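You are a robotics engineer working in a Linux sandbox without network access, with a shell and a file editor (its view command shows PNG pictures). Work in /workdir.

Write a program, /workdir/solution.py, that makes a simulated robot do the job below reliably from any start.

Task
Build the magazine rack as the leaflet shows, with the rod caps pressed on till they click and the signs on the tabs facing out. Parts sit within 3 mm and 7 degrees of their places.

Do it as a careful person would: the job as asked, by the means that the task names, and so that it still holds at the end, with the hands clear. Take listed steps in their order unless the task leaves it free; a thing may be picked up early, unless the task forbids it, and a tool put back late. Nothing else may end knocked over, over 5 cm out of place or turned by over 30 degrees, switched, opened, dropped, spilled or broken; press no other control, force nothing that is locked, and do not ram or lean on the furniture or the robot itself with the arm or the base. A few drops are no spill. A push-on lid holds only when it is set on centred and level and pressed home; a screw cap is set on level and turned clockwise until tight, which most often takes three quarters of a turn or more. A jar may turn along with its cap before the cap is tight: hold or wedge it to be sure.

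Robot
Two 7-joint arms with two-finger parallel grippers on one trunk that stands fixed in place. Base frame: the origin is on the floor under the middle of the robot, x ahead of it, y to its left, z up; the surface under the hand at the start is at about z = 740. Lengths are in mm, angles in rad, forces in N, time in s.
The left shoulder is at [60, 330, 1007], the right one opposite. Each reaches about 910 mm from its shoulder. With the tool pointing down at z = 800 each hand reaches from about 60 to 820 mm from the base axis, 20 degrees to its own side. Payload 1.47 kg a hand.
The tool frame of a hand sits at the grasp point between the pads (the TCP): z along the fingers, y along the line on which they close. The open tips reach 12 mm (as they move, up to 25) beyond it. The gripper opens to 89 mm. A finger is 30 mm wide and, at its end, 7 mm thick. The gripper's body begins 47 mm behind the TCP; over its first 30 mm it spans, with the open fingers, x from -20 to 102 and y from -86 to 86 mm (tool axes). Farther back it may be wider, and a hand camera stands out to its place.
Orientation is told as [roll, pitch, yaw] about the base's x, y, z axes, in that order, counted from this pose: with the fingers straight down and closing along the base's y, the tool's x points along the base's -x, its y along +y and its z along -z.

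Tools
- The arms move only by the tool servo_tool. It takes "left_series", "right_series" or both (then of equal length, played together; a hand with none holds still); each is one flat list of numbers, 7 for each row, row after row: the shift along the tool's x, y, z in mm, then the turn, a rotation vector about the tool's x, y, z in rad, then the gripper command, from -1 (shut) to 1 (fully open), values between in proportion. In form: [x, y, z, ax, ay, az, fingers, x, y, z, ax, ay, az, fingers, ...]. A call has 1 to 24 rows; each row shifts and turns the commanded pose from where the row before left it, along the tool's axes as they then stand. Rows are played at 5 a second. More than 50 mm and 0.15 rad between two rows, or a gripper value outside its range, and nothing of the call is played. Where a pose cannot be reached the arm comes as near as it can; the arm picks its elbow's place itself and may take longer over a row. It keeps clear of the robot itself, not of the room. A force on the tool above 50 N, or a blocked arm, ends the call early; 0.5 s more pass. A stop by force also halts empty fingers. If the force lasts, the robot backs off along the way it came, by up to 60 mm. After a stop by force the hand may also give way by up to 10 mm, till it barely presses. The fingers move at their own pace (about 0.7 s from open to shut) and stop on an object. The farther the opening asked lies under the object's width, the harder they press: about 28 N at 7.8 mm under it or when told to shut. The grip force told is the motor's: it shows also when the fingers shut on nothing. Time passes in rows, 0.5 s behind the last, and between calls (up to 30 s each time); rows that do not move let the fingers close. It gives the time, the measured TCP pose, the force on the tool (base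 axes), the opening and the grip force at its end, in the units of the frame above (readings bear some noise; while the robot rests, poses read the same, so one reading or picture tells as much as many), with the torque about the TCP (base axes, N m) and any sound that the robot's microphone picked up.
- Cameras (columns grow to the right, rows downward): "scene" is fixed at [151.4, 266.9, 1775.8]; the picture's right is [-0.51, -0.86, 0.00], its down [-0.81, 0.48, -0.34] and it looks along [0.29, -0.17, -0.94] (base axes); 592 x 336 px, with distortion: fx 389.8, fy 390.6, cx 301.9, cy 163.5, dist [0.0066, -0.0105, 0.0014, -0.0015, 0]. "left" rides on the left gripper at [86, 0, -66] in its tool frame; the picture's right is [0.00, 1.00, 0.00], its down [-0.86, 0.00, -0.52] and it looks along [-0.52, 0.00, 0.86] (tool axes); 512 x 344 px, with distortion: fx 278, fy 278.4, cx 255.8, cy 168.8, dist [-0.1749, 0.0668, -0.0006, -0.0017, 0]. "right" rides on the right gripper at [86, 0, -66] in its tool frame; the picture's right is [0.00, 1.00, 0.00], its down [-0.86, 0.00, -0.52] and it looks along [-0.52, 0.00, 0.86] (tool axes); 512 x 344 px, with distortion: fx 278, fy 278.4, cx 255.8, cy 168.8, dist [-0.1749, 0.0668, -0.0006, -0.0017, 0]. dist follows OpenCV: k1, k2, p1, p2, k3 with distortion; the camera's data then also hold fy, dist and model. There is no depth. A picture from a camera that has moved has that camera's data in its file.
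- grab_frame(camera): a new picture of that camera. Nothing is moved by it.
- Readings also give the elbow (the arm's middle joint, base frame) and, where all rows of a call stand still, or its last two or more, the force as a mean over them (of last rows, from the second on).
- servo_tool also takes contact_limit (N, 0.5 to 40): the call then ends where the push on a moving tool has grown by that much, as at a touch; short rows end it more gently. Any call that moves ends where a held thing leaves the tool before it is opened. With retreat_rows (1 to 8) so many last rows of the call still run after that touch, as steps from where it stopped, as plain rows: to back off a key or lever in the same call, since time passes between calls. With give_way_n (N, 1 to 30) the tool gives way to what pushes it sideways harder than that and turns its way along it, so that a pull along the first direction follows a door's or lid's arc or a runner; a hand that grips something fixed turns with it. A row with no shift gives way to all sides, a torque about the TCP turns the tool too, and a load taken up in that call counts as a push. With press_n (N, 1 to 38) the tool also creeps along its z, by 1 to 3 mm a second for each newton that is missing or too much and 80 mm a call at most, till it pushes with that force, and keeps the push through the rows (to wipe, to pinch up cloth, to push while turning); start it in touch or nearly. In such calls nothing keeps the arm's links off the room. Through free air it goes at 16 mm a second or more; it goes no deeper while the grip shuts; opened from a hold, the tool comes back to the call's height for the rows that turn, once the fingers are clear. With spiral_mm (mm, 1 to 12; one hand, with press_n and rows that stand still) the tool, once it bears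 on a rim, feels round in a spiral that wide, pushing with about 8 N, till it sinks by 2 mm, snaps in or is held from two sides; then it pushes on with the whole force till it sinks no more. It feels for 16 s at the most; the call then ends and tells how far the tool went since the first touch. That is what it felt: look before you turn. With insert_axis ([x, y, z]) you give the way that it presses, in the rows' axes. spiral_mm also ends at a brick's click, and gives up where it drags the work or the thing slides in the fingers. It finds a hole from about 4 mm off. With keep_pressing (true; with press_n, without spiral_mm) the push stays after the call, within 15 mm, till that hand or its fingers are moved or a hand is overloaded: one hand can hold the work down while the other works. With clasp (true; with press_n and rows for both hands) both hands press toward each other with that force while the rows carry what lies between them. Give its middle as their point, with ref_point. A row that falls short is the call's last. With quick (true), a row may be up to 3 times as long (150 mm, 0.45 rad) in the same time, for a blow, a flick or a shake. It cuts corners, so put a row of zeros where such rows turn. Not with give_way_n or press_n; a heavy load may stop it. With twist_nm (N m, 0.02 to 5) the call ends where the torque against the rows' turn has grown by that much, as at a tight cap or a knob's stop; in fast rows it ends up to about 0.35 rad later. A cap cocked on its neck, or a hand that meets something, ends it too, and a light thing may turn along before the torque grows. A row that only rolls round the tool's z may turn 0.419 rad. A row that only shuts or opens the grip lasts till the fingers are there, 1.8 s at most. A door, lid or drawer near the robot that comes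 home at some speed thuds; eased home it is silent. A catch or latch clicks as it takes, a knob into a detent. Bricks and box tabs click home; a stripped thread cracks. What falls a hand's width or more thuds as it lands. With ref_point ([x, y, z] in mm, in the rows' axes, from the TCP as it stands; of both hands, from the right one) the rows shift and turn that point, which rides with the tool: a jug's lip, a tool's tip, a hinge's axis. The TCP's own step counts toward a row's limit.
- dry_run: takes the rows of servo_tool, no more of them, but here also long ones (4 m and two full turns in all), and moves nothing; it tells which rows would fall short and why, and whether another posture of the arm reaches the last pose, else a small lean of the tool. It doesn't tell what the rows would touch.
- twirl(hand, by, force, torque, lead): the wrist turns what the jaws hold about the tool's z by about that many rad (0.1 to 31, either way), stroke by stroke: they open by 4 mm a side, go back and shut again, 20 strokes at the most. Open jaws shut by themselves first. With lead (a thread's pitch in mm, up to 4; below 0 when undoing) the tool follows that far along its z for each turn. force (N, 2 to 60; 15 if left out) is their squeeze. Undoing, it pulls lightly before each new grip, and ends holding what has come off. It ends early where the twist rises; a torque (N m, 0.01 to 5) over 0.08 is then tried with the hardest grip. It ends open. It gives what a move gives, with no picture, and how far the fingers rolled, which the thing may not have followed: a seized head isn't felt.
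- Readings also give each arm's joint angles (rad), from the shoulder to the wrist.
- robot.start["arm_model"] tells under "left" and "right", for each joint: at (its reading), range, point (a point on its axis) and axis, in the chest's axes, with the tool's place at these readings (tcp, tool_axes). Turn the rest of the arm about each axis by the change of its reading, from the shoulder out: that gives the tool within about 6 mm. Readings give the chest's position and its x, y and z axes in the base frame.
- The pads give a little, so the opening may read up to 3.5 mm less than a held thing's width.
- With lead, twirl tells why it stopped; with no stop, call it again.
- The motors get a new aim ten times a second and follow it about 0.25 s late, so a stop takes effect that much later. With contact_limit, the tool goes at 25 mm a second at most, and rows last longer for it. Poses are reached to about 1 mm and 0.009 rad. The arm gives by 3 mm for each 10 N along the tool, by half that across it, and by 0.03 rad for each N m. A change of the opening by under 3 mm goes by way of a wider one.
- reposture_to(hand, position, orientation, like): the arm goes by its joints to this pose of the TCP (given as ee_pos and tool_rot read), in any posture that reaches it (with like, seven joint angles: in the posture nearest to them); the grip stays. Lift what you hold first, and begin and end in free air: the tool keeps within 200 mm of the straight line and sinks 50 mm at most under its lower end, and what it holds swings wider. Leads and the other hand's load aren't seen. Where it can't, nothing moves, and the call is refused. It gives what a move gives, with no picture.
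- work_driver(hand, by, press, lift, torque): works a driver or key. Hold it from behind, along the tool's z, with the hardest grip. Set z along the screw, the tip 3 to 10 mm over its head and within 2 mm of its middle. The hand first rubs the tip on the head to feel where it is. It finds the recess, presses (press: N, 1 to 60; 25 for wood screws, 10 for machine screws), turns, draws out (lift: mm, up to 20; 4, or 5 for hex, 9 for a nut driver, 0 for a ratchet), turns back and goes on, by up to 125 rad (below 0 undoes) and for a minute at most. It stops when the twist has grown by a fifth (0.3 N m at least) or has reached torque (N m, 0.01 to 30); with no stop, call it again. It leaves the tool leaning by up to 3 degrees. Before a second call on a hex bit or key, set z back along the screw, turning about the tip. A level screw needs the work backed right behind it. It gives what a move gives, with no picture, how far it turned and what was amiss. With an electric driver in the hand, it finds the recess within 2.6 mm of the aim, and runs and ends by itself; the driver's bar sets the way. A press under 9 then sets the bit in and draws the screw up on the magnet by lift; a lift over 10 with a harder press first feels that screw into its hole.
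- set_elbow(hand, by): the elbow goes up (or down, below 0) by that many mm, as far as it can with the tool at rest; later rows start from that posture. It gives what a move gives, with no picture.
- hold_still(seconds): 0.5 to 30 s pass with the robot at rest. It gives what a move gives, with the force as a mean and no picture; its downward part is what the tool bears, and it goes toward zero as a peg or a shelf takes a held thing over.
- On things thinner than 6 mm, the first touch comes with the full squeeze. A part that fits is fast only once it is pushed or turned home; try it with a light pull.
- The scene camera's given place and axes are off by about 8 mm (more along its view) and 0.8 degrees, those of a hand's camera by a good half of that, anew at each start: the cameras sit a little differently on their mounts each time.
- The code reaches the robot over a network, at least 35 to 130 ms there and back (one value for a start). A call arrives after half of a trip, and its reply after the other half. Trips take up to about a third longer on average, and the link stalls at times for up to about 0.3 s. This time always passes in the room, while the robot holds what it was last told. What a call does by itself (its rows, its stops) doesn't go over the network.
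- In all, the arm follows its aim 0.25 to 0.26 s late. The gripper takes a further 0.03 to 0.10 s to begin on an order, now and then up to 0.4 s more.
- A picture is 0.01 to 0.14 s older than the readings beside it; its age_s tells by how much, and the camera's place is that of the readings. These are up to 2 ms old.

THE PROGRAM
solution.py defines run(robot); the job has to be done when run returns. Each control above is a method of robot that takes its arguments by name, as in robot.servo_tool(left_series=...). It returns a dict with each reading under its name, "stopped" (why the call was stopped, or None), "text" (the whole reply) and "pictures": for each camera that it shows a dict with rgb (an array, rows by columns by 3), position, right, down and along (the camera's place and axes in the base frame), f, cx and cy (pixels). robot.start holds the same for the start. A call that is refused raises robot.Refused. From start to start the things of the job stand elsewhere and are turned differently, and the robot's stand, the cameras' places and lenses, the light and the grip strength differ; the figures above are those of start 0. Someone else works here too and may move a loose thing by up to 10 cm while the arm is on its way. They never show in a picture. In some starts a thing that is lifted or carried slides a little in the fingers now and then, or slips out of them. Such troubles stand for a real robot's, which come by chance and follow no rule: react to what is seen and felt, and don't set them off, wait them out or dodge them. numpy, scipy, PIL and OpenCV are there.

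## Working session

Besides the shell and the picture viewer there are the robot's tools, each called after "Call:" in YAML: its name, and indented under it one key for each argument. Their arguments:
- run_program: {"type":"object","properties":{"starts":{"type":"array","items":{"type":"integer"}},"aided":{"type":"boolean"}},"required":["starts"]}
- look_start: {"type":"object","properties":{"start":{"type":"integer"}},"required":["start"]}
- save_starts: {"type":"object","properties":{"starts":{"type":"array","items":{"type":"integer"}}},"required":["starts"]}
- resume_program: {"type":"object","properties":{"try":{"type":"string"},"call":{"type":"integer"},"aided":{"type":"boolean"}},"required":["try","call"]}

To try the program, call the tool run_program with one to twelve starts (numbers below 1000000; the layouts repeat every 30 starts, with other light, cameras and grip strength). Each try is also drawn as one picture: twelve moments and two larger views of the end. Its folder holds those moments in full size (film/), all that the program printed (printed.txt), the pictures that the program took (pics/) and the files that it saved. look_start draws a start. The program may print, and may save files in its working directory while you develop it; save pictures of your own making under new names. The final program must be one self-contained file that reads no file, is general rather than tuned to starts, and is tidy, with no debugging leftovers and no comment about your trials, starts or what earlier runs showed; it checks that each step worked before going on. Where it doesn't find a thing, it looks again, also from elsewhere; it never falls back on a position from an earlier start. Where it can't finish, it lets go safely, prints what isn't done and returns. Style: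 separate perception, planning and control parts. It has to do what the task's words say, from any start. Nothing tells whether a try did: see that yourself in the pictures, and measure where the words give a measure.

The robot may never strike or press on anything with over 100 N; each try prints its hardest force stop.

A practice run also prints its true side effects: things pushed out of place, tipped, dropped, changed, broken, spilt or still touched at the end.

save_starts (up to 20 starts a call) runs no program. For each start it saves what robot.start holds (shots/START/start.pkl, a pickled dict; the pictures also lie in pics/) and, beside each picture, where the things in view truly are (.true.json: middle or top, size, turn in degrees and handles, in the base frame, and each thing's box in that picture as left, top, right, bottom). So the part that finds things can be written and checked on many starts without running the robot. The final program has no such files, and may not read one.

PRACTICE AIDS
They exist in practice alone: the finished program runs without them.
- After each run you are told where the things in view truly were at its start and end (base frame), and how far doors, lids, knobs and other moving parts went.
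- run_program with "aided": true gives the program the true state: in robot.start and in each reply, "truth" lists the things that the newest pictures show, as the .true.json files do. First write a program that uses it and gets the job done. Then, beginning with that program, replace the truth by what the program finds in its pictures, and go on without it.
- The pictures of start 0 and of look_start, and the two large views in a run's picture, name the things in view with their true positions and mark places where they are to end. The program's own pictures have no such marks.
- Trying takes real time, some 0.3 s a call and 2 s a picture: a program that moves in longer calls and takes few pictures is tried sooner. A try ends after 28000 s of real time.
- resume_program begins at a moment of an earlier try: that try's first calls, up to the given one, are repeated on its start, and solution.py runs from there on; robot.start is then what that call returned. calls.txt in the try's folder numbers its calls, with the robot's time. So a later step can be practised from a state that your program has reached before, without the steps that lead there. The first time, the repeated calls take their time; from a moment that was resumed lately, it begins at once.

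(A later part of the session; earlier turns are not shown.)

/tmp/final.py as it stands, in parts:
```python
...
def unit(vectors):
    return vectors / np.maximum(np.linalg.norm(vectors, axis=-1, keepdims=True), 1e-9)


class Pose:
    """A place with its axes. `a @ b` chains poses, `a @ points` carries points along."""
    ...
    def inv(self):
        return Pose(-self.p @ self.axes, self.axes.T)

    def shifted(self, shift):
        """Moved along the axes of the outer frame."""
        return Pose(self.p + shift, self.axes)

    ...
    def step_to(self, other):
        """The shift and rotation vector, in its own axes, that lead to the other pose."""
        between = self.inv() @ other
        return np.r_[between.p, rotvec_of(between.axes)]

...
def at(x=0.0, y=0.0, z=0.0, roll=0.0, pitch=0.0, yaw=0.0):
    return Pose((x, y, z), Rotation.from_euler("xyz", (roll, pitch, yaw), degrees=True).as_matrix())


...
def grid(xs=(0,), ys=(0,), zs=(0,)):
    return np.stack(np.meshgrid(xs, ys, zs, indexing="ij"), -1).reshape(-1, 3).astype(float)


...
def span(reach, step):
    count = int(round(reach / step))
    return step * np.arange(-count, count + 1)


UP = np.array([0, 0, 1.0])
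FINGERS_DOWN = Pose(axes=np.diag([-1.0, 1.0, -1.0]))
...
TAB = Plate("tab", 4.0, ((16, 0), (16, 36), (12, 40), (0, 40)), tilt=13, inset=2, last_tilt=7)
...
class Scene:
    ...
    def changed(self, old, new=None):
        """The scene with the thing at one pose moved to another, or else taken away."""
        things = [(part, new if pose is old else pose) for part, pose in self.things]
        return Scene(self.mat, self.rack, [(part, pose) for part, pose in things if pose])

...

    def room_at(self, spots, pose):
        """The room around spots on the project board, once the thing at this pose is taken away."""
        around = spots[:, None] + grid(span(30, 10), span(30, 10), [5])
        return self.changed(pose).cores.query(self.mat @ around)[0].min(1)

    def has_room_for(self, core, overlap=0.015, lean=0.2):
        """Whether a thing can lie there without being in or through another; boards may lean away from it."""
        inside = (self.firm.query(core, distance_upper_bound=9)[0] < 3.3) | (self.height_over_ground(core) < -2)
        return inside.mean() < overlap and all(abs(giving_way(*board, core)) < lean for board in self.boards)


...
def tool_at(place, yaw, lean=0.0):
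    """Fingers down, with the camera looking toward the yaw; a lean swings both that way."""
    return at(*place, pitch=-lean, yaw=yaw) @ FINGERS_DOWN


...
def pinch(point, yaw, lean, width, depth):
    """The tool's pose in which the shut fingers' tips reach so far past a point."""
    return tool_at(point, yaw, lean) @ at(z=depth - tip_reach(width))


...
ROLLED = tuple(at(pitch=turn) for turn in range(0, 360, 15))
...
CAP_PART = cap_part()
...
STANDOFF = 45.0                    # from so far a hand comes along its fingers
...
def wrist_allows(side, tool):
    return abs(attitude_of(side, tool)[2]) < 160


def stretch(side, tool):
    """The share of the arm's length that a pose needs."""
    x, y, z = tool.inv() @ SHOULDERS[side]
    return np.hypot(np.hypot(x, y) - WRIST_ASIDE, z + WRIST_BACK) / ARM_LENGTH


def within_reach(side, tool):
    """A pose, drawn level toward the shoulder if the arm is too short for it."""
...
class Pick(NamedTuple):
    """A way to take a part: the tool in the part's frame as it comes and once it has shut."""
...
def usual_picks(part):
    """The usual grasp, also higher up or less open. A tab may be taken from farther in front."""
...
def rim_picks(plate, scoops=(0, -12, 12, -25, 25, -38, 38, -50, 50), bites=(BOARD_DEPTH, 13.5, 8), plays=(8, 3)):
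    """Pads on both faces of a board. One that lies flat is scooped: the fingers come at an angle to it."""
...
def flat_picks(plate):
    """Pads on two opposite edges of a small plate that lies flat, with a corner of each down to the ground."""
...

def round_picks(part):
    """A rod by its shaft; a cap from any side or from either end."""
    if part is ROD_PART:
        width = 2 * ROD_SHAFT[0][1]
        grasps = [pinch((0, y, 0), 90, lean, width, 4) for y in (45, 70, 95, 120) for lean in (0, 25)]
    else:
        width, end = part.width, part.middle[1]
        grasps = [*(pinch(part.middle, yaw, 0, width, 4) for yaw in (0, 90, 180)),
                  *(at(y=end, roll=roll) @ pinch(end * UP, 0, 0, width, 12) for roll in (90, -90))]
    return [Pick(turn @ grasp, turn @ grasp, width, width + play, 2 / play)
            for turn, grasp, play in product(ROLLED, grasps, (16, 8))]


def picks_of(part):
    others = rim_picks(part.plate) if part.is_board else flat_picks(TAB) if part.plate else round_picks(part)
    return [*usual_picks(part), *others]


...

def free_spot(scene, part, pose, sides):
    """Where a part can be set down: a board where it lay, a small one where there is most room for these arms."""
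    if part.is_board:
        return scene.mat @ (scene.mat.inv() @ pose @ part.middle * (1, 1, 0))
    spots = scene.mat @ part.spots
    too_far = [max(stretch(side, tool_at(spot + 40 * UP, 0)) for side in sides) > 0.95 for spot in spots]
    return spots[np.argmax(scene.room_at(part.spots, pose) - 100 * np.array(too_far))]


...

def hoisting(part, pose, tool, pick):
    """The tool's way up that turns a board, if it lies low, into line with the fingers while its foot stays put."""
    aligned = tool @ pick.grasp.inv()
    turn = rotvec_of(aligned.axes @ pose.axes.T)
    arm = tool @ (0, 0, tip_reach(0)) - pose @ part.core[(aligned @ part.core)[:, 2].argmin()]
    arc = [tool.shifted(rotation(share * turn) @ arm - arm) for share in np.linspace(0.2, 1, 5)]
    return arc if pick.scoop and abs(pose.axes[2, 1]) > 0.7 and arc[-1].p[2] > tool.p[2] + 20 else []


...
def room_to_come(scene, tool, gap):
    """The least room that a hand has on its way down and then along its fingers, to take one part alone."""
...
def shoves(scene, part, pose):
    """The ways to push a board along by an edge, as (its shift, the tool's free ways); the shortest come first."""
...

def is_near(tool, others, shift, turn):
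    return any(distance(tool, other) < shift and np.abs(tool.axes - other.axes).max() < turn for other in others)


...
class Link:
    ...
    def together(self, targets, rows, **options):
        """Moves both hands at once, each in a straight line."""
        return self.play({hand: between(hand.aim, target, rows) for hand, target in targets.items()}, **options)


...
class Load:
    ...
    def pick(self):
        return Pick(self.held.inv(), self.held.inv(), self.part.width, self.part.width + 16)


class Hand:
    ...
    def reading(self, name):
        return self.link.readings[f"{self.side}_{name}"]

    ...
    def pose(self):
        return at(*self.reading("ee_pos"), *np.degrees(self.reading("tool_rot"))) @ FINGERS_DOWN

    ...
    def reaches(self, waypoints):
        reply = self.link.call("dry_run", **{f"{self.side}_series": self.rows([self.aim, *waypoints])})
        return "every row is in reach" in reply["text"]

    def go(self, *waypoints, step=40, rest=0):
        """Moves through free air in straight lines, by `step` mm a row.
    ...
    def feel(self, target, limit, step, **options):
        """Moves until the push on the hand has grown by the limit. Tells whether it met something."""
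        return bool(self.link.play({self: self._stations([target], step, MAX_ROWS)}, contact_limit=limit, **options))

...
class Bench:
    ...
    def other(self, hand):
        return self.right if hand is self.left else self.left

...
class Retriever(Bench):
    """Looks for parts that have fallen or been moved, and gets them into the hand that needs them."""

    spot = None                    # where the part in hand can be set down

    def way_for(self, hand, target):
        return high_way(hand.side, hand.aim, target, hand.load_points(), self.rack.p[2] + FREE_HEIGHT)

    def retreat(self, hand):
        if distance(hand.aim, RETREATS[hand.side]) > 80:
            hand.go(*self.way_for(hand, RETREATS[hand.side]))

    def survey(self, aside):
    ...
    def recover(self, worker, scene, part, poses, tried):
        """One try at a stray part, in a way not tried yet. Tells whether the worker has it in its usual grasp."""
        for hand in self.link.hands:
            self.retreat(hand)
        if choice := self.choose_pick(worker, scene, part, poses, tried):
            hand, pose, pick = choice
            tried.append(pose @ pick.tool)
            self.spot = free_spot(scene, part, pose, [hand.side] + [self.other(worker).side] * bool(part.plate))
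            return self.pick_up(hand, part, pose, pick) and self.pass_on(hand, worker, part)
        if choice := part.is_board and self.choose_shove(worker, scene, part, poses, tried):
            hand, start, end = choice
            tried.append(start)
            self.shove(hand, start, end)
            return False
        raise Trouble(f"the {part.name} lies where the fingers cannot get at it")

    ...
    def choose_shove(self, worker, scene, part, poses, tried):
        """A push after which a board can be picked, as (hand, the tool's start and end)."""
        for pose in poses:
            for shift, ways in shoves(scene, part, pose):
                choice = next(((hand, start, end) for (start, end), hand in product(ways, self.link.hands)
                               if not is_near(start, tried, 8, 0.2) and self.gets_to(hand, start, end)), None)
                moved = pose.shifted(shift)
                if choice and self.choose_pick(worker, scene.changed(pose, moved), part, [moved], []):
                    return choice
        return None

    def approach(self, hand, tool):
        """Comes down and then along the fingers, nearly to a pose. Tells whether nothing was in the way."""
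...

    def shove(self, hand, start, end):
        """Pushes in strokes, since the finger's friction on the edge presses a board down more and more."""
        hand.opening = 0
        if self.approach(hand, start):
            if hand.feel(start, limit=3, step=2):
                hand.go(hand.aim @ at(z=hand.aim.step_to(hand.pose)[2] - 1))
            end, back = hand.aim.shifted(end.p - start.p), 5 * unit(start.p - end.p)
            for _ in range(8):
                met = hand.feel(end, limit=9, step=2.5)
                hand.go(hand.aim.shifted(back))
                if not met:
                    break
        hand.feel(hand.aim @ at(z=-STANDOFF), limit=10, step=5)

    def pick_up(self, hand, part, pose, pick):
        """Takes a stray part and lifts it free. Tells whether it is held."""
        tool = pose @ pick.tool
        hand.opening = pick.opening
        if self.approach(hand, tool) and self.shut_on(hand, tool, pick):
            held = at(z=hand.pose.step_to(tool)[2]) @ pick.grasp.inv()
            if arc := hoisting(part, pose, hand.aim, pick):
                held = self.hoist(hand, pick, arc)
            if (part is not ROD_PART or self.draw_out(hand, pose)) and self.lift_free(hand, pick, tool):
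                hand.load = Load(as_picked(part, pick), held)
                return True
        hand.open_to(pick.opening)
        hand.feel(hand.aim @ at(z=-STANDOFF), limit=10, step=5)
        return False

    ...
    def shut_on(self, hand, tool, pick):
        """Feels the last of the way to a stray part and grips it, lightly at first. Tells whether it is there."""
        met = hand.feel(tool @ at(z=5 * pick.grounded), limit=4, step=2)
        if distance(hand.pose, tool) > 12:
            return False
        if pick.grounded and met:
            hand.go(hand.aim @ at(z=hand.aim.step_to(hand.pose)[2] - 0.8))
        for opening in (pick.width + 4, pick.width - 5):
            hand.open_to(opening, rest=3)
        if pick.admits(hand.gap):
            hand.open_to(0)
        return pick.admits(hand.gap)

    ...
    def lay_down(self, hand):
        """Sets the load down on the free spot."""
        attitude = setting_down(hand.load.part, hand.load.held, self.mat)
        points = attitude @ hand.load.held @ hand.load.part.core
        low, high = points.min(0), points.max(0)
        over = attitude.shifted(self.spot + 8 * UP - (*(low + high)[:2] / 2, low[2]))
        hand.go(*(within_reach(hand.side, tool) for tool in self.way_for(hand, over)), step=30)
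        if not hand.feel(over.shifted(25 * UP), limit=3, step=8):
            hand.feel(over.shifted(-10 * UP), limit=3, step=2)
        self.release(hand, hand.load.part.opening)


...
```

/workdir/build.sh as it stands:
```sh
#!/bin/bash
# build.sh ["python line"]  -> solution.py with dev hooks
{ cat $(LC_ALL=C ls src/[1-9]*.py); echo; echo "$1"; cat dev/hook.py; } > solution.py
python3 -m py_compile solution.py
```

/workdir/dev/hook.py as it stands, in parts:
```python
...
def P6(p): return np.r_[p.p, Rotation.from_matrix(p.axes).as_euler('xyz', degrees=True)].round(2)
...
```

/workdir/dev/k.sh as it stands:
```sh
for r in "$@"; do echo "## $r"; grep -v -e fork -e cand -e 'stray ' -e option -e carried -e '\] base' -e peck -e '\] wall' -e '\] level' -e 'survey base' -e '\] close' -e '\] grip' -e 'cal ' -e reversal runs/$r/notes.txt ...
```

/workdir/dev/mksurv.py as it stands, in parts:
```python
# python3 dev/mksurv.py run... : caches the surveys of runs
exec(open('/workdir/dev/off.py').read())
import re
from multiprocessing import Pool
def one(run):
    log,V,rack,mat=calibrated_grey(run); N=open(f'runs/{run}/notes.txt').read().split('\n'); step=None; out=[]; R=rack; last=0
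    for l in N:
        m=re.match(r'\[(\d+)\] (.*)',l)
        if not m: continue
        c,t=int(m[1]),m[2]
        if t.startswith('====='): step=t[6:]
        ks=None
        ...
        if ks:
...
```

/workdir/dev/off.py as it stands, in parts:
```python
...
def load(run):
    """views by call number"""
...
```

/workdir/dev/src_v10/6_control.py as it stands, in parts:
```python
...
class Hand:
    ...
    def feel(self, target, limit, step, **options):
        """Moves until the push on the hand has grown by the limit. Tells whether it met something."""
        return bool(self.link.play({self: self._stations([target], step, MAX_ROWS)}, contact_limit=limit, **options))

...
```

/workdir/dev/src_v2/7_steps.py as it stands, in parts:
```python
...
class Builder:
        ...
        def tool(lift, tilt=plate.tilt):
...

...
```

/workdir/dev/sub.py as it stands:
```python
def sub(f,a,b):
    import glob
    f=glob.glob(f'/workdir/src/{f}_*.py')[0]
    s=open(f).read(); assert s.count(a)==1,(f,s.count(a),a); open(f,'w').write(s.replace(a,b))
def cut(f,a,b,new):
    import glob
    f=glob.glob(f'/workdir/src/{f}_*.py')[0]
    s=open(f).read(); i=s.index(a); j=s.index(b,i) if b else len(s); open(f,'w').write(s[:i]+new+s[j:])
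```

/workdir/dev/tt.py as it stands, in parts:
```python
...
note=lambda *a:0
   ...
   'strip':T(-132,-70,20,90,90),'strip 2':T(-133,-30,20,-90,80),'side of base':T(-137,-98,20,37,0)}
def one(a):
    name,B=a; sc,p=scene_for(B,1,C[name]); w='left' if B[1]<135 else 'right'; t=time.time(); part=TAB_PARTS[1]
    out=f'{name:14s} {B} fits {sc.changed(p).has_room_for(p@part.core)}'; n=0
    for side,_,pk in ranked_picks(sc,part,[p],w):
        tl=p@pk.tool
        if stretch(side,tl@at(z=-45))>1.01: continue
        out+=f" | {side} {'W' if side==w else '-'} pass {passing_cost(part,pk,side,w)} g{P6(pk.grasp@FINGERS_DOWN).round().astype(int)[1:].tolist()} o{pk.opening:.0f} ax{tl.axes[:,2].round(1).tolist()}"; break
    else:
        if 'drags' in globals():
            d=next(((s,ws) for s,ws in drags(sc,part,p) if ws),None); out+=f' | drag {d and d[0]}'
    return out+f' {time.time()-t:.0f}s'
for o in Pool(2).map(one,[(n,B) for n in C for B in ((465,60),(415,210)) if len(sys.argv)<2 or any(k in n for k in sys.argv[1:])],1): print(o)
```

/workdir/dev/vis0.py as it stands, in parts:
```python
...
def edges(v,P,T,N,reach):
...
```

View /tmp/a.png

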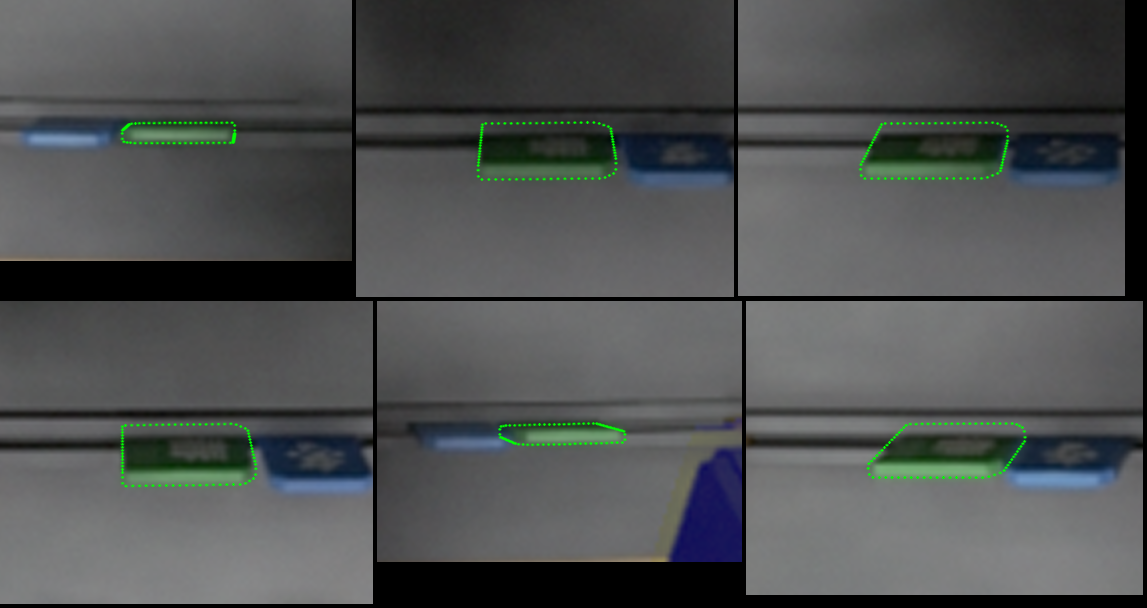

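```bash
cd /workdir; cat > /tmp/e.py <<'EOF'
exec(open('dev/sub.py').read())
cut('4b','    def room_at(self, spots, pose):','    def has_room_for(','''    def room_at(self, spots):
        """The room around spots on the project board."""
        return self.cores.query(self.mat @ (spots[:, None] + grid(span(30, 10), span(30, 10), [5])))[0].min(1)

''')
sub('5b','''def round_picks(part):''','''def face_picks(plate):
    """Pads on both faces of a small plate that stands on one of its edges."""
    for turn, aside, bite, flip in product((0, 90, 180, 270), (0, -20, 20), (16, 10), (0, 180)):
        rim = (plate.length if turn % 180 else plate.height) / 2
        grasp = at(z=plate.height / 2, pitch=turn) @ pinch((aside, 0, rim), flip, 0, plate.thickness, bite)
        yield Pick(grasp, grasp, plate.thickness, plate.thickness + 14, 16 / bite)


def round_picks(part):''')
sub('5b','''    others = rim_picks(part.plate) if part.is_board else flat_picks(TAB) if part.plate else round_picks(part)
    return [*usual_picks(part), *others]
''','''    if part.plate is TAB:
        return [*usual_picks(part), *flat_picks(TAB), *face_picks(TAB)]
    return [*usual_picks(part), *(rim_picks(part.plate) if part.plate else round_picks(part))]
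''')
cut('5b','def free_spot(scene','def hoisting(','''def free_spots(scene, part, pose, next_side):
    """Where a part can be set down: a board where it lay, a small one where most room is and the next arm reaches."""
    if part.is_board:
        return [scene.mat @ (scene.mat.inv() @ pose @ part.middle * (1, 1, 0))]
    spots = scene.mat @ part.spots
    too_far = np.array([stretch(next_side, tool_at(spot + 40 * UP, 0)) > 0.95 for spot in spots])
    return spots[np.argsort(100 * too_far - scene.room_at(part.spots))]


def letting_go(part, held, mat):
    """The tool's attitudes in which a load can be let go; the best come first.

    A plate has its top toward the robot as far as the wrist allows, and a tab held by its faces leans so that
    it topples. A cap comes to lie on its side, and a rod is in line with its rests.
    """
    if part.plate:
        rolls = (-20, 20) if part.plate is TAB and abs(held.axes[1, 1]) > 0.7 else (0,)
        tools = [tool_at((0, 0, 0), yaw) @ at(roll=roll) for yaw in (180, 135, 225, 100, 260) for roll in rolls]
        return sorted(tools, key=lambda tool: round((tool @ held).axes[0, 2], 1))
    if part.name == CAP_PART.name:
        return sorted((tool_at((0, 0, 0), 270, lean) for lean in (0, 30, 58)),
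                      key=lambda tool: round(abs((tool @ held).axes[2, 1]), 1))
    return [min((Pose(axes=(mat @ turn @ held.inv()).axes) for turn in ROLLED), key=lambda tool: tool.axes[2, 2])]


def setting_down(scene, side, part, held, spots):
    """The tool's pose just over the first of the spots at which the hand has room to let a load go."""
    def over(spot, attitude):
        points = attitude @ held @ part.core
        low, high = points.min(0), points.max(0)
        return attitude.shifted(spot + 8 * UP - (*(low + high)[:2] / 2, low[2]))

    def is_free(tool):
        return stretch(side, tool) < 0.97 and wrist_allows(side, tool) and room_to_come(scene, tool, part.opening) > 1

    attitudes = letting_go(part, held, scene.mat)
    tools = (over(spot, attitude) for spot in spots for attitude in attitudes)
    return next(filter(is_free, tools if part.plate is TAB else ()), over(spots[0], attitudes[0]))


''')
sub('5b','''def is_near(tool''','''def drags(scene, part, pose):
    """The ways to draw a flat tab out from among the boards with the shut fingers on its face, like the shoves."""
    shift = -28 * scene.rack.axes[:, 0]
    spots = pose @ grid([0], [0], (20, 14, 26, 8, 32)) + part.plate.thickness / 2 * UP
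    starts = [at(*spot, pitch=-lean, yaw=scene.rack.yaw) @ pinch((0, 0, -3), turn, 0, 0, -8)
              for lean, spot, turn in product((25, 40, 55), spots, (90, -90, 0))]
    if abs(pose.axes[2, 1]) > 0.9:
        yield shift, [(start, start.shifted(shift)) for start in starts if room_to_come(scene, start, 0) > 1]


def is_near(tool''')
sub('7','''    spot = None                    # where the part in hand can be set down
''','''    rest = None                    # the scene without the part that has been picked up,
    spots = None                   # and where that can be set down in it
''')
sub('7','''            self.spot = free_spot(scene, part, pose, [hand.side] + [self.other(worker).side] * bool(part.plate))
''','''            self.rest = scene.changed(pose)
            self.spots = free_spots(self.rest, part, pose, (self.other(worker) if part.plate else worker).side)
''')
sub('7','if choice := part.is_board and self.choose_shove(','if choice := part.plate and self.choose_shove(')
sub('7','''            self.shove(hand, start, end)
''','''            hand.opening = 0
            if self.approach(hand, start):
                (self.shove if part.is_board else self.drag)(hand, start, end.p - start.p)
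            hand.feel(hand.aim @ at(z=-STANDOFF), limit=10, step=5)
''')
sub('7','"""A push after which a board can be picked, as','"""A push after which a plate can be picked, as')
sub('7','for shift, ways in shoves(scene, part, pose):','for shift, ways in (shoves if part.is_board else drags)(scene, part, pose):')
cut('7','    def shove(self, hand, start, end):','    def pick_up(','''    def shove(self, hand, start, run):
        """Pushes in strokes, since the finger's friction on the edge presses a board down more and more."""
        if hand.feel(start, limit=3, step=2):
            hand.go(hand.aim @ at(z=hand.aim.step_to(hand.pose)[2] - 1))
        end = hand.aim.shifted(run)
        for _ in range(8):
            met = hand.feel(end, limit=9, step=2.5)
            note('shoved', met, P6(end.inv() @ hand.pose), hand.reading('wrist_force'))
            hand.go(hand.aim.shifted(-5 * unit(run)))
            if not met:
                break

    def drag(self, hand, start, run):
        """Draws a tab along under the finger tips."""
        if hand.feel(start @ at(z=10), limit=3, step=2):
            note('drag from', P6(start.inv() @ hand.pose), hand.reading('wrist_force'))
            self.link.together({hand: hand.aim.shifted(run)}, 12, press_n=4)
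            note('dragged', P6(start.shifted(run).inv() @ hand.pose), hand.reading('wrist_force'))
            hand.aim = hand.pose

''')
sub('7','for opening in (pick.width + 4, pick.width - 5):','for opening in (pick.width + 4, max(pick.width - 5, 1)):')
cut('7','''        """Sets the load down on the free spot."""''','''        hand.go(*(within_reach(hand.side, tool) for tool in self.way_for(hand, over))''','''        over = setting_down(self.rest, hand.side, hand.load.part, hand.load.held, self.spots)
        note('lay down', P6(self.mat.inv() @ over @ FINGERS_DOWN).round())
''')
EOF
python3 /tmp/e.py; python3 dev/final.py /tmp/final.py; sed -i "s/^def one(a):/C['side in rail']=at(-111,-264,16,yaw=90)@at(pitch=90)@at(z=-20)\ndef one(a):/; s/out+=f' | drag {d and d\[0\]}'/out+=f' | drag {d and [P6(sc.rack.inv()@a@FINGERS_DOWN).round().tolist() for a,b in d[1][:3]]}'; m=p.shifted(-28*sc.rack.axes[:,0]); out+=str([(s,passing_cost(part,k,s,w)) for s,_,k in islice(ranked_picks(sc.changed(p,m),part,[m],w),2)])/; s/; break$/; rest=sc.changed(p); h=pk.grasp.inv(); o=setting_down(rest,side,as_picked(part,pk),h,free_spots(rest,part,p,'right' if w=='left' else 'left')); out+=f' lay {P6(sc.mat.inv()@o@FINGERS_DOWN).round().astype(int).tolist()} {stretch(side,o):.2f}'; break/" dev/tt.py; sed -i 's/for B in ((465,60),(415,210))/for B in ((465,10),(515,160))/' dev/tt.py; python3 -W ignore dev/tt.py | cut -c1-250;  python3 -W ignore dev/ts.py -p '060*' | cut -c1-200
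```

```text
used once: [] | leftovers: [] 2651 lines
fwd mat        (465, 10) fits True | right - pass 1.5 g[-23, -1, 90, -90, 0] o45 ax[0.0, 0.0, -1.0] lay [101, -265, 31, 0, 0, 180] 0.69 2s
fwd mat        (515, 160) fits True | left - pass 1.5 g[-23, -1, 90, -90, 0] o45 ax[0.0, 0.0, -1.0] lay [81, -265, 31, 0, 0, 180] 0.97 2s
fwd mat 20     (465, 10) fits True | left W pass 9 g[-23, 41, 90, 90, 0] o45 ax[-0.0, 0.0, -1.0] lay [44, -204, 31, 0, 0, -100] 0.97 1s
fwd mat 20     (515, 160) fits True | left - pass 9 g[-23, 41, 90, 90, 0] o45 ax[-0.0, 0.0, -1.0] lay [64, -286, 31, 0, 0, 100] 0.97 1s
on rail        (465, 10) fits True | right - pass 9 g[26, 6, 0, 75, 90] o45 ax[0.2, 0.0, -1.0] lay [77, -245, 34, 0, 0, 100] 0.65 1s
on rail        (515, 160) fits True | right W pass 9 g[26, 6, 0, 75, 90] o45 ax[0.2, 0.0, -1.0] lay [57, -245, 34, 0, 0, 100] 0.77 1s
on tab         (465, 10) fits True | right - pass 9 g[23, 20, -90, 90, 0] o45 ax[0.8, -0.0, -0.6] lay [80, -265, 31, 0, 0, 100] 0.65 1s
on tab         (515, 160) fits True | right W pass 9 g[23, 20, -90, 90, 0] o45 ax[0.8, -0.0, -0.6] lay [60, -265, 31, 0, 0, 100] 0.77 1s
back near base (465, 10) fits True | left W pass 9 g[26, 20, -90, 0, 15] o53 ax[0.0, 0.3, -1.0] lay [60, -185, 38, 0, 0, 180] 0.96 0s
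back near base (515, 160) fits True | left - pass 9 g[26, 20, -90, 0, 15] o53 ax[0.0, 0.3, -1.0] lay [60, -265, 38, 0, 0, -100] 0.94 0s
off base       (465, 10) fits True | right - pass 1.5 g[-23, -1, 90, -90, 0] o45 ax[0.7, -0.0, -0.7] lay [101, -265, 31, 0, 0, 180] 0.69 1s
off base       (515, 160) fits True | left - pass 1.5 g[-23, -1, 90, -90, 0] o45 ax[0.7, -0.0, -0.7] lay [81, -265, 31, 0, 0, 180] 0.97 1s
off base 2     (465, 10) fits True | right - pass 9 g[-23, 30, 90, -90, 0] o45 ax[0.5, 0.1, -0.9] lay [70, -265, 31, 0, 0, 180] 0.64 1s
off base 2     (515, 160) fits True | right W pass 9 g[-23, 30, 90, -90, 0] o45 ax[0.5, 0.1, -0.9] lay [50, -265, 31, 0, 0, 180] 0.75 1s
table          (465, 10) fits True | left W pass 9 g[-23, 20, 90, 90, 0] o45 ax[-0.0, 0.0, -1.0] lay [60, -185, 31, 0, 0, 180] 0.96 1s
table          (515, 160) fits True | right W pass 9 g[-23, 20, 90, 90, 0] o45 ax[-0.0, 0.0, -1.0] lay [60, -265, 31, 0, 0, 100] 0.77 1s
ledge          (465, 10) fits True | left W pass 9 g[-23, 30, 90, 90, 0] o45 ax[0.3, 0.0, -1.0] lay [42, -205, 31, 0, 0, -100] 0.97 1s
ledge          (515, 160) fits True | right W pass 9 g[-23, 30, 90, 90, 0] o45 ax[0.3, 0.0, -1.0] lay [62, -275, 31, 0, 0, 100] 0.76 1s
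on board       (465, 10) fits True | right - pass 9 g[23, 20, -90, 90, 0] o45 ax[0.8, -0.0, -0.6] lay [80, -265, 31, 0, 0, 100] 0.65 1s
on board       (515, 160) fits True | left - pass 9 g[23, 20, -90, 90, 0] o45 ax[0.8, -0.0, -0.6] lay [60, -265, 31, 0, 0, 100] 0.94 1s
on board 2     (465, 10) fits True | right - pass 9 g[26, 27, 0, 75, 90] o45 ax[0.6, 0.1, -0.8] lay [80, -265, 40, 0, 0, 100] 0.66 1s
on board 2     (515, 160) fits True | left - pass 9 g[26, 27, 0, 75, 90] o45 ax[0.6, 0.1, -0.8] lay [60, -265, 40, 0, 0, 100] 0.94 1s
on board 3     (465, 10) fits True | right - pass 9 g[23, 20, -90, 90, 0] o45 ax[0.7, -0.0, -0.7] lay [80, -265, 31, 0, 0, 100] 0.65 1s
on board 3     (515, 160) fits True | left - pass 9 g[23, 20, -90, 90, 0] o45 ax[0.7, -0.0, -0.7] lay [60, -265, 31, 0, 0, 100] 0.94 1s
between        (465, 10) fits True | drag [[-135.0, -21.0, 31.0, 0.0, -25.0, 0.0], [-141.0, -21.0, 31.0, -25.0, 0.0, 90.0], [-141.0, -21.0, 31.0, 25.0, 0.0, -90.0]][('right', 1.5), ('left', 9)] 1s
between        (515, 160) fits True | drag [[-135.0, -21.0, 31.0, 0.0, -25.0, 0.0], [-141.0, -21.0, 31.0, -25.0, 0.0, 90.0], [-141.0, -21.0, 31.0, 25.0, 0.0, -90.0]][('left', 1.5), ('right', 9)] 1s
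between nb     (465, 10) fits True | drag [[-135.0, 21.0, 31.0, 0.0, -25.0, 0.0], [-141.0, 21.0, 31.0, -25.0, 0.0, 90.0], [-141.0, 21.0, 31.0, 25.0, 0.0, -90.0]][('right', 1.5), ('left', 9)] 1s
between nb     (515, 160) fits True | drag [[-135.0, 21.0, 31.0, 0.0, -25.0, 0.0], [-141.0, 21.0, 31.0, -25.0, 0.0, 90.0], [-141.0, 21.0, 31.0, 25.0, 0.0, -90.0]][('left', 1.5), ('right', 9)] 1s
between deep   (465, 10) fits True | drag [[-121.0, -63.0, 31.0, 0.0, -25.0, 0.0], [-127.0, -63.0, 31.0, 0.0, -25.0, 0.0], [-121.0, -63.0, 27.0, -40.0, 0.0, 90.0]][('left', 9), ('right', 9)] 1s
between deep   (515, 160) fits True | drag [[-121.0, -63.0, 31.0, 0.0, -25.0, 0.0], [-127.0, -63.0, 31.0, 0.0, -25.0, 0.0], [-121.0, -63.0, 27.0, -40.0, 0.0, 90.0]][('right', 9), ('left', 9)] 1s
strip          (465, 10) fits True | left W pass 9 g[26, 20, 90, 0, 165] o53 ax[0.3, -0.0, -1.0] lay [60, -185, 38, 0, 0, 100] 0.96 0s
strip          (515, 160) fits True | right W pass 9 g[26, 20, 90, 0, 165] o53 ax[0.3, -0.0, -1.0] lay [60, -265, 38, 0, 0, 100] 0.77 0s
strip 2        (465, 10) fits True | right - pass 9 g[-26, 20, -90, 0, -165] o53 ax[0.3, -0.0, -1.0] lay [80, -265, 38, 0, 0, -100] 0.65 0s
strip 2        (515, 160) fits True | right W pass 9 g[-26, 20, -90, 0, -165] o53 ax[0.3, -0.0, -1.0] lay [60, -265, 38, 0, 0, -100] 0.77 0s
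side of base   (465, 10) fits True | right - pass 9 g[23, 20, -90, 90, 0] o45 ax[0.8, -0.0, -0.6] lay [80, -265, 31, 0, 0, 100] 0.65 1s
side of base   (515, 160) fits True | left - pass 9 g[23, 20, -90, 90, 0] o45 ax[0.8, -0.0, -0.6] lay [60, -265, 31, 0, 0, 100] 0.94 1s
side in rail   (465, 10) fits False | right - pass 9 g[0, 20, 180, 90, 0] o18 ax[0.0, 0.0, -1.0] lay [89, -264, 44, 20, 0, 100] 0.81 0s
side in rail   (515, 160) fits False | left - pass 9 g[0, 20, 0, -90, 0] o18 ax[0.0, 0.0, -1.0] lay [60, -256, 44, 20, 0, 180] 0.86 0s
060_start23_459 green tab 7s lack 0 gre[-111, -284, 17, 87, 86, 178]
     1.0 right grasp [-25.   0.  20. 180.  90.   0.] open 18 axis [-0.06  0.   -1.  ] at [-110. -264.   42.] 0.3s
     1.0 right grasp [-25.   0.  -0.   0. -90.   0.] open 18 axis [-0.06  0.   -1.  ] at [-110. -284.   42.] 0.3s
```

```bash
cd /workdir; cat > /tmp/e.py <<'EOF'
exec(open('dev/sub.py').read())
cut('5b','''    spots = pose @ grid([0], [0], (20, 14, 26, 8, 32))''','''    if abs(pose.axes[2, 1]) > 0.9:
        yield shift, [(start, start.shifted(shift)) for start in starts''','''    spots = pose @ grid([0], [0], (20, 15, 25, 10, 30, 6, 34)) + part.plate.thickness / 2 * UP
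    starts = [at(*spot, pitch=-lean, yaw=scene.rack.yaw) @ pinch((corner, 0, 0), turn, 0, 0, -5)
              for spot, lean, (turn, corner) in product(spots, (25, 35, 45), ((90, 6), (-90, 6), (0, 15)))]
''')
sub('5b','"""The ways to draw a flat tab out from among the boards with the shut fingers on its face, like the shoves."""','"""Like the shoves, the ways to draw a flat tab out from among the boards with an edge of the shut fingers."""')
EOF
python3 /tmp/e.py; python3 dev/final.py /tmp/final.py; python3 -W ignore dev/tt.py between | cut -c1-250; ./build.sh "import warnings; warnings.filterwarnings('ignore','Gimbal'); DROP=dict(parts=('tab',),p=1,rows=(4,14),seed=3,moving=1); FROMS=[('054_start%d'%a,b,'green tab') for a,b in ((1,352),(10,339),(23,378),(27,346),(3,325),(7,551))]"
```

```text
used once: [] | leftovers: [] 2651 lines
between        (465, 10) fits True | drag [[-128.0, -21.0, 32.0, -35.0, 0.0, 90.0], [-128.0, -21.0, 32.0, 35.0, 0.0, -90.0], [-121.0, -21.0, 37.0, 0.0, -35.0, 0.0]][('right', 1.5), ('left', 9)] 1s
between        (515, 160) fits True | drag [[-128.0, -21.0, 32.0, -35.0, 0.0, 90.0], [-128.0, -21.0, 32.0, 35.0, 0.0, -90.0], [-121.0, -21.0, 37.0, 0.0, -35.0, 0.0]][('left', 1.5), ('right', 9)] 1s
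between nb     (465, 10) fits True | drag [[-128.0, 21.0, 32.0, -35.0, 0.0, 90.0], [-128.0, 21.0, 32.0, 35.0, 0.0, -90.0], [-121.0, 21.0, 37.0, 0.0, -35.0, 0.0]][('right', 1.5), ('left', 9)] 1s
between nb     (515, 160) fits True | drag [[-128.0, 21.0, 32.0, -35.0, 0.0, 90.0], [-128.0, 21.0, 32.0, 35.0, 0.0, -90.0], [-121.0, 21.0, 37.0, 0.0, -35.0, 0.0]][('left', 1.5), ('right', 9)] 1s
between deep   (465, 10) fits True | drag [[-119.0, -63.0, 29.0, -45.0, -0.0, 90.0], [-119.0, -63.0, 29.0, 45.0, -0.0, -90.0], [-113.0, -63.0, 36.0, 0.0, -45.0, 0.0]][('left', 9), ('right', 9)] 1s
between deep   (515, 160) fits True | drag [[-119.0, -63.0, 29.0, -45.0, -0.0, 90.0], [-119.0, -63.0, 29.0, 45.0, -0.0, -90.0], [-113.0, -63.0, 36.0, 0.0, -45.0, 0.0]][('right', 9), ('left', 9)] 1s
```

Call:
resume_program:
  try: "054_start23"
  call: 378

```text
start 23: the program ran to its end; ended at 2045 s after 1087 calls; force stops 0; side effects: none; picture: runs/061_start23/film.png
truly, at the start (base frame, mm): end board middle [465.0, 317.0, 829.0], turned -90.0 degrees; divider middle [465.0, 365.0, 811.0], turned -90.0 degrees; divider middle [465.0, 269.0, 811.0], turned -90.0 degrees; divider middle [465.0, 173.0, 811.0], turned -90.0 degrees; end board middle [465.0, 221.0, 829.0], turned -90.0 degrees; tie rod middle [516.0, -255.0, 767.0], turned 0.0 degrees; tie rod middle [586.0, -255.0, 767.0], turned 0.0 degrees; season tab middle [355.0, -281.0, 769.0], turned -90.0 degrees; season tab middle [355.0, -155.0, 769.0], turned -90.0 degrees; season tab middle [355.0, -344.0, 769.0], turned -90.0 degrees; season tab middle [355.0, -218.0, 769.0], turned -90.0 degrees; rod cap middle [440.0, -209.0, 760.0], turned -90.0 degrees; rod cap middle [440.0, -289.0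, 760.0], turned -90.0 degrees; rack base middle [465.0, 10.0, 759.0], turned -90.0 degrees; rack project board middle [465.0, 10.0, 754.0], turned -90.0 degrees; rack leaflet middle [787.0, 20.0, 873.0], turned -99.0 degrees
truly, at the end (base frame, mm): end board middle [477.0, 94.0, 839.0], turned -90.0 degrees; divider middle [477.0, -32.0, 821.0], turned -90.0 degrees; divider middle [477.0, 10.0, 821.0], turned -90.0 degrees; divider middle [477.0, 52.0, 821.0], turned -90.0 degrees; end board middle [477.0, -71.0, 839.0], turned -90.0 degrees; tie rod middle [589.0, 8.0, 843.0], turned 1.0 degrees; tie rod middle [365.0, 10.0, 843.0], turned 0.0 degrees; season tab middle [331.0, 73.0, 779.0], turned -90.0 degrees; season tab middle [331.0, 31.0, 779.0], turned -90.0 degrees; season tab middle [331.0, -11.0, 779.0], turned -90.0 degrees; season tab middle [331.0, -53.0, 779.0], turned -90.0 degrees; rod cap middle [365.0, 113.0, 843.0], turned 170.0 degrees; rack base middle [465.0, 10.0, 759.0], turned -90.0 degrees; rack project board middle [465.0, 10.0, 754.0], turned -90.0 degrees
Looking again, since the green tab has left the fingers.
Looking again, since the green tab has left the fingers.
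Looking again, since the green tab has left the fingers.
Looking again, since the green tab has left the fingers.
Looking again, since the pink tab has left the fingers.
Looking again, since the pink tab has left the fingers.
Looking again, since the yellow tab has left the fingers.
Looking again, since the blue tab has left the fingers.
The rack is built.
```

```bash
cd /workdir; W=150 dev/k.sh 061_start23 | grep -v -e pressed -e '  sign' -e 'pick in' -e 'pick lifted' | sed 's/  */ /g' | head -90
```

```text
## 061_start23
[378] ===== green tab
[392] DROP green tab [ 354.8 -280.74 806.06 -0.08 -0.03 89.82]
[395] Looking again, since the green tab has left the fingers
[460] strays []
[471] DROP green tab [ 328.83 -164.42 805.88 -0.01 0.01 90.15]
[474] Looking again, since the green tab has left the fingers
[539] strays [('green tab', [-138.98, -201.55, 1.47, -0.15, 0.65, 88.61])]
[541] pick left grasp [ -0. 7. 43. 0. -13. -90.] open 48 scoop 0 axis [ 0.23 -0.02 -0.97] at [-146. -201. 44.]
[552] pick shut 31.9 [0.5, -0.2, 0.2]
[557] Looking again, since the green tab has left the fingers
[620] strays [('green tab', [-138.18, -201.17, 1.96, -0.52, 0.19, 89.36])]
[622] pick left grasp [ -0. 7. 43. 0. -13. -90.] open 48 scoop 0 axis [ 0.23 -0.01 -0.97] at [-145. -201. 45.]
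[633] pick shut 32.2 [0.1, -0.2, 0.0]
[637] Looking again, since the green tab has left the fingers
[701] strays [('green tab', [-137.25, -199.81, 1.96, -0.85, -0.17, 88.81])]
[703] pick left grasp [ -0. 7. 43. 0. -13. -90.] open 48 scoop 0 axis [ 0.24 -0. -0.97] at [-145. -200. 45.]
[714] pick shut 32.0 [1.0, -0.7, 0.5]
[719] held [ 0.09 -0.23 -2.67 1.02 0. 0. ] 0.93
[733] ===== pink tab
[744] DROP pink tab [327.45 -85.29 806.12 -0.01 0.01 90.09]
[747] Looking again, since the pink tab has left the fingers
[811] strays [('pink tab', [-134.97, -123.0, 3.12, 90.01, -0.01, 92.59])]
[813] pick left grasp [ -7. 26. 20. -90. -0. 15.] open 53 scoop 0 axis [-0.01 0.26 -0.97] at [-115. -129. 29.]
[824] pick shut 39.8 [-1.1, 0.9, 8.4]
[825] lay down [ 50. -185. 36. -0. -0. 180.]
[893] strays [('pink tab', [51.48, -197.17, 23.1, 120.16, -3.32, -176.04])]
[895] pick right grasp [ 0. 28. 6. 180. -60. 90.] open 45 scoop 0 axis [-0.06 -0.01 -1. ] at [ 51. -178. 44.]
[906] pick shut 32.1 [-0.4, -0.5, 1.0]
[907] lay down [ 79. -265. 43. -0. -0. 180.]
[975] strays [('pink tab', [103.87, -265.23, 2.93, 89.99, 0.01, -90.4])]
[977] pick right grasp [ 0. 23. -1. -90. -90. 0.] open 45 scoop 0 axis [-0. 0. -1.] at [ 105. -265. 26.]
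[989] pick shut 32.1 [0.5, -0.9, -0.3]
[992] handover right 0 [ -0. 7.53 46.63 0. -13. -90. ] [ 400. -212.74 1069.81 0. -38.5 90. ] [ 400. -166.41 1088.08 0. 
[1000] taken False [-1.12 0.12 0.48 -0.03 0.12 0.11] 32.1 [0.6, 0.6, -0.9] [0.02, 0.0, 0.02]
[1007] Looking again, since the pink tab has left the fingers
[1072] strays [('pink tab', [-137.16, -126.92, 0.96, 0.19, -0.36, 89.93])]
[1074] pick left grasp [ -0. 7. 46. 0. -13. -90.] open 48 scoop 0 axis [ 0.22 0.01 -0.98] at [-144. -127. 47.]
[1085] pick shut 32.0 [0.8, 0.1, -0.7]
[1089] held [-0.07 -0.45 -1.4 -0.59 0. -0. ] 0.91
[1104] ===== yellow tab
[1115] DROP yellow tab [ 328.51 -201.43 807.16 -0.01 0.01 90.24]
[1118] Looking again, since the yellow tab has left the fingers
[1181] strays [('yellow tab', [-137.11, -231.25, 1.13, 0.38, 0.36, 91.34])]
[1183] pick left grasp [ -0. 7. 43. 0. -13. -90.] open 48 scoop 0 axis [ 0.22 -0. -0.98] at [-143. -231. 44.]
[1194] pick shut 32.2 [0.6, 0.1, 0.3]
[1198] held [ 0.07 0.03 -1.16 -0.59 0. 0. ] 0.93
[1213] ===== blue tab
[1224] DROP blue tab [ 326.76 -217.89 807.24 -0.01 0.01 90.2 ]
[1227] Looking again, since the blue tab has left the fingers
[1291] lacking [('blue tab', 1)]
[1291] strays []
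[1352] lacking [('blue tab', 1)]
[1352] strays []
[1411] strays [('blue tab', [-132.54, -226.0, 11.15, 90.01, -0.01, 88.03])]
[1413] pick right grasp [ 0. 23. -1. -90. -90. 0.] open 45 scoop 0 axis [-0. 0. -1.] at [-134. -226. 35.]
[1426] pick shut 31.8 [-1.9, -0.7, 3.5]
[1429] handover right 0 [ -0. 7.53 46.63 0. -13. -90. ] [ 400. -212.85 1069.7 0. -38.5 90. ] [ 400. -166.7 1088.19 0. 
[1438] taken False [ 0.32 0.28 1.02 0.17 -0.33 -0.35] 31.5 [0.7, 0.4, 0.4] [-0.09, -0.07, -0.07]
[1444] held [ 0.25 -0.63 0.15 -0.55 0. 0. ] 0.96
```

```bash
cd /workdir; sed -n '/^55[3-5] /p;/^63[4-5] /p;/^100[3-5] /p;/^81[4-9] /p;/^82[0-9] /p;/^83[0-2] /p' runs/061_start23/trace.txt | cut -c1-215 | sed 's/  */ /g;s/servo //;s/contact_limit/cl/'; python3 -W ignore dev/mksurv.py 061_start23 | cut -c1-100; python3 -W ignore dev/ts.py -v 061_start23_1291 061_start23_1352 061_start23_1411 | grep -v fork | cut -c1-150
```

```text
553 {'cl': 15} t780.6 l n6 [318.6, -191.9, 822.9] [ -0.8 -13.1 -1.2] F[0.3, -0.9, -1.1] T[-0.02, 0.01, -0.01] g31.9 e1237
554 t784.0 l n14 [324.7, -190.3, 1068.1] [ 0.3 -0.2 0. ] F[0.5, -0.4, -0.2] T[-0.02, 0.05, -0.01] g31.9 e1253
555 t786.7 l n24 [319.7, -188.6, 887.5] [ 0.6 -12.8 0.1] F[-0.3, 0.7, -1.6] T[0.0, 0.01, 0.0] g0.2 e1252 heard: thud stopped in row 11 (left hand): the held thing left the tool; the commanded pose is now t
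634 {'cl': 15} t888.0 l n6 [319.2, -190.0, 823.9] [ -0.4 -13.4 -0.6] F[-0.3, -0.6, -0.9] T[0.03, 0.03, -0.04] g32.2 e1237
635 t890.0 l n14 [319.6, -190.6, 970.0] [ -0.8 -13.4 -0.6] F[-0.4, 0.4, 1.6] T[-0.02, 0.01, 0.03] g0.0 e1271 stopped in row 7 (left hand): the held thing left the tool; the commanded pose is now the measured
814 t1122.2 l n24 [349.9, -129.5, 969.1] [ 0.3 -15.2 92.6] F[0.7, 0.5, 0.6] T[-0.02, -0.05, 0.01] g52.9 e1241
815 {'cl': 6} t1128.7 l n19 [350.7, -128.5, 820.1] [ 0.3 -15.1 92.5] F[-0.6, 0.7, 0.0] T[0.03, -0.01, -0.01] g52.9 e1209
816 t1129.5 l n1 [350.6, -128.4, 820.1] [ 0.3 -15.1 92.5] F[0.1, -0.3, 0.6] T[0.01, 0.03, 0.02] g52.9 e1211
817 {'cl': 6} t1130.5 l n2 [350.7, -126.9, 811.3] [ 0.3 -15.1 92.5] F[0.5, 0.9, 0.6] T[0.02, 0.0, 0.01] g52.9 e1211
818 t1131.3 l n1 [350.6, -127.0, 811.3] [ 0.3 -15.1 92.5] F[0.6, -0.1, 0.2] T[0.01, -0.01, 0.0] g52.9 e1210
819 {'cl': 6} t1132.5 l n2 [350.3, -124.6, 801.4] [ -0.4 -15.1 92.8] F[0.3, -0.4, 0.3] T[-0.01, -0.02, -0.01] g52.9 e1210
820 t1133.3 l n1 [350.2, -124.8, 801.7] [ -0.4 -15.1 92.7] F[-0.4, -0.2, -0.2] T[0.04, 0.03, 0.0] g52.9 e1210
821 {'cl': 4} t1136.9 l n15 [349.4, -117.8, 774.5] [ 0. -15.1 92.6] F[0.0, -1.2, 2.4] T[-0.1, 0.01, 0.02] g53.2 e1205
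822 t1138.3 l n3 [349.1, -118.0, 775.7] [ 0. -14.8 92.6] F[-0.9, -1.1, 7.1] T[-0.07, 0.07, -0.03] g43.5 e1204
823 t1139.7 l n3 [349.3, -118.2, 776.1] [ 0. -14.7 92.5] F[-1.2, 1.0, 8.6] T[-0.05, 0.09, -0.02] g39.8 e1204
824 t1140.7 l n2 [349.3, -118.2, 776.2] [ 0. -14.7 92.4] F[-1.1, 0.9, 8.4] T[-0.06, 0.03, 0.01] g39.8 e1204
825 {'cl': 15} t1142.5 l n6 [349.0, -117.3, 802.3] [ 0. -15. 92.5] F[0.5, 0.4, 0.4] T[0.0, 0.0, 0.01] g39.8 e1217
826 t1147.5 l n22 [508.2, -166.6, 972.0] [ -0.1 -0.1 179.8] F[-0.2, 0.0, 0.1] T[0.04, -0.04, 0.0] g39.8 e1175
827 {'cl': 3} t1154.6 l n21 [513.2, -175.8, 810.7] [ -0.2 -0.1 179.7] F[-0.1, 0.8, 0.4] T[0.05, -0.02, 0.01] g39.8 e1141
828 {'cl': 3} t1156.9 l n18 [513.6, -175.5, 798.5] [ -0.2 -0.1 179.6] F[0.7, 0.0, 0.3] T[0.0, 0.03, -0.03] g39.8 e1139 stopped in row 8 (left hand): the force on the tool changed by as much as was 
829 t1158.5 l n4 [513.6, -175.5, 798.5] [ -0.2 -0.1 -179.9] F[1.3, 0.9, 0.5] T[-0.04, -0.01, -0.01] g43.9 e1139
830 t1159.7 l n2 [513.6, -175.5, 798.5] [ -0.2 -0.1 -179.9] F[-0.2, 0.3, 0.1] T[0.0, 0.02, -0.03] g52.6 e1139
831 t1161.1 l n4 [514.0, -175.6, 832.7] [ -0.1 -0.1 -179.9] F[0.2, 0.3, 0.6] T[-0.01, -0.03, 0.02] g52.6 e1148
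832 t1166.5 l n24 [389.9, 404.9, 1060.3] [ 0.2 30. -179.9] F[0.0, 0.5, -0.5] T[-0.01, -0.03, 0.05] g52.6 e1208
1003 t1405.7 r n16 [450.3, -601.2, 1082.3] [ 0.2 0.1 90.1] F[0.3, -0.9, -0.3] T[0.0, -0.02, 0.03] g48.1 e1297
1004 t1409.5 l n16 [325.2, -189.6, 1068.1] [ 0.1 -0.1 0. ] F[-0.3, 0.8, -0.4] T[-0.01, 0.02, -0.01] g32.1 e1256
1005 t1414.0 l n23 [322.5, -9.3, 848.3] [ 0. -13. 0.4] F[-0.3, 0.4, -0.1] T[-0.04, 0.01, 0.01] g0.1 e1302 stopped in row 20 (left hand): the held thing left the tool; the commanded pose is now the measur
061_start23_460 green tab 18; 061_start23_539 green tab 18; 061_start23_620 green tab 18; 061_start2
061_start23_1291 blue tab 8s lack 1 
   reversal [np.float64(0.34), np.float64(0.31)]
   stray [ -98.6  -197.89   19.24   61.4    65.35  -32.55] 0.31
   sign 0.067
   lacking [('blue tab', 1)]
061_start23_1352 blue tab 1s lack 1 
   lacking [('blue tab', 1)]
061_start23_1411 blue tab 8s lack 0 blu[-132, -226, 11, 90, 0, 88]
   reversal [np.float64(0.98), np.float64(0.88)]
   stray [-132.37 -225.93   11.52   92.54   -0.55   87.95] 0.98
   sign 0.088
```

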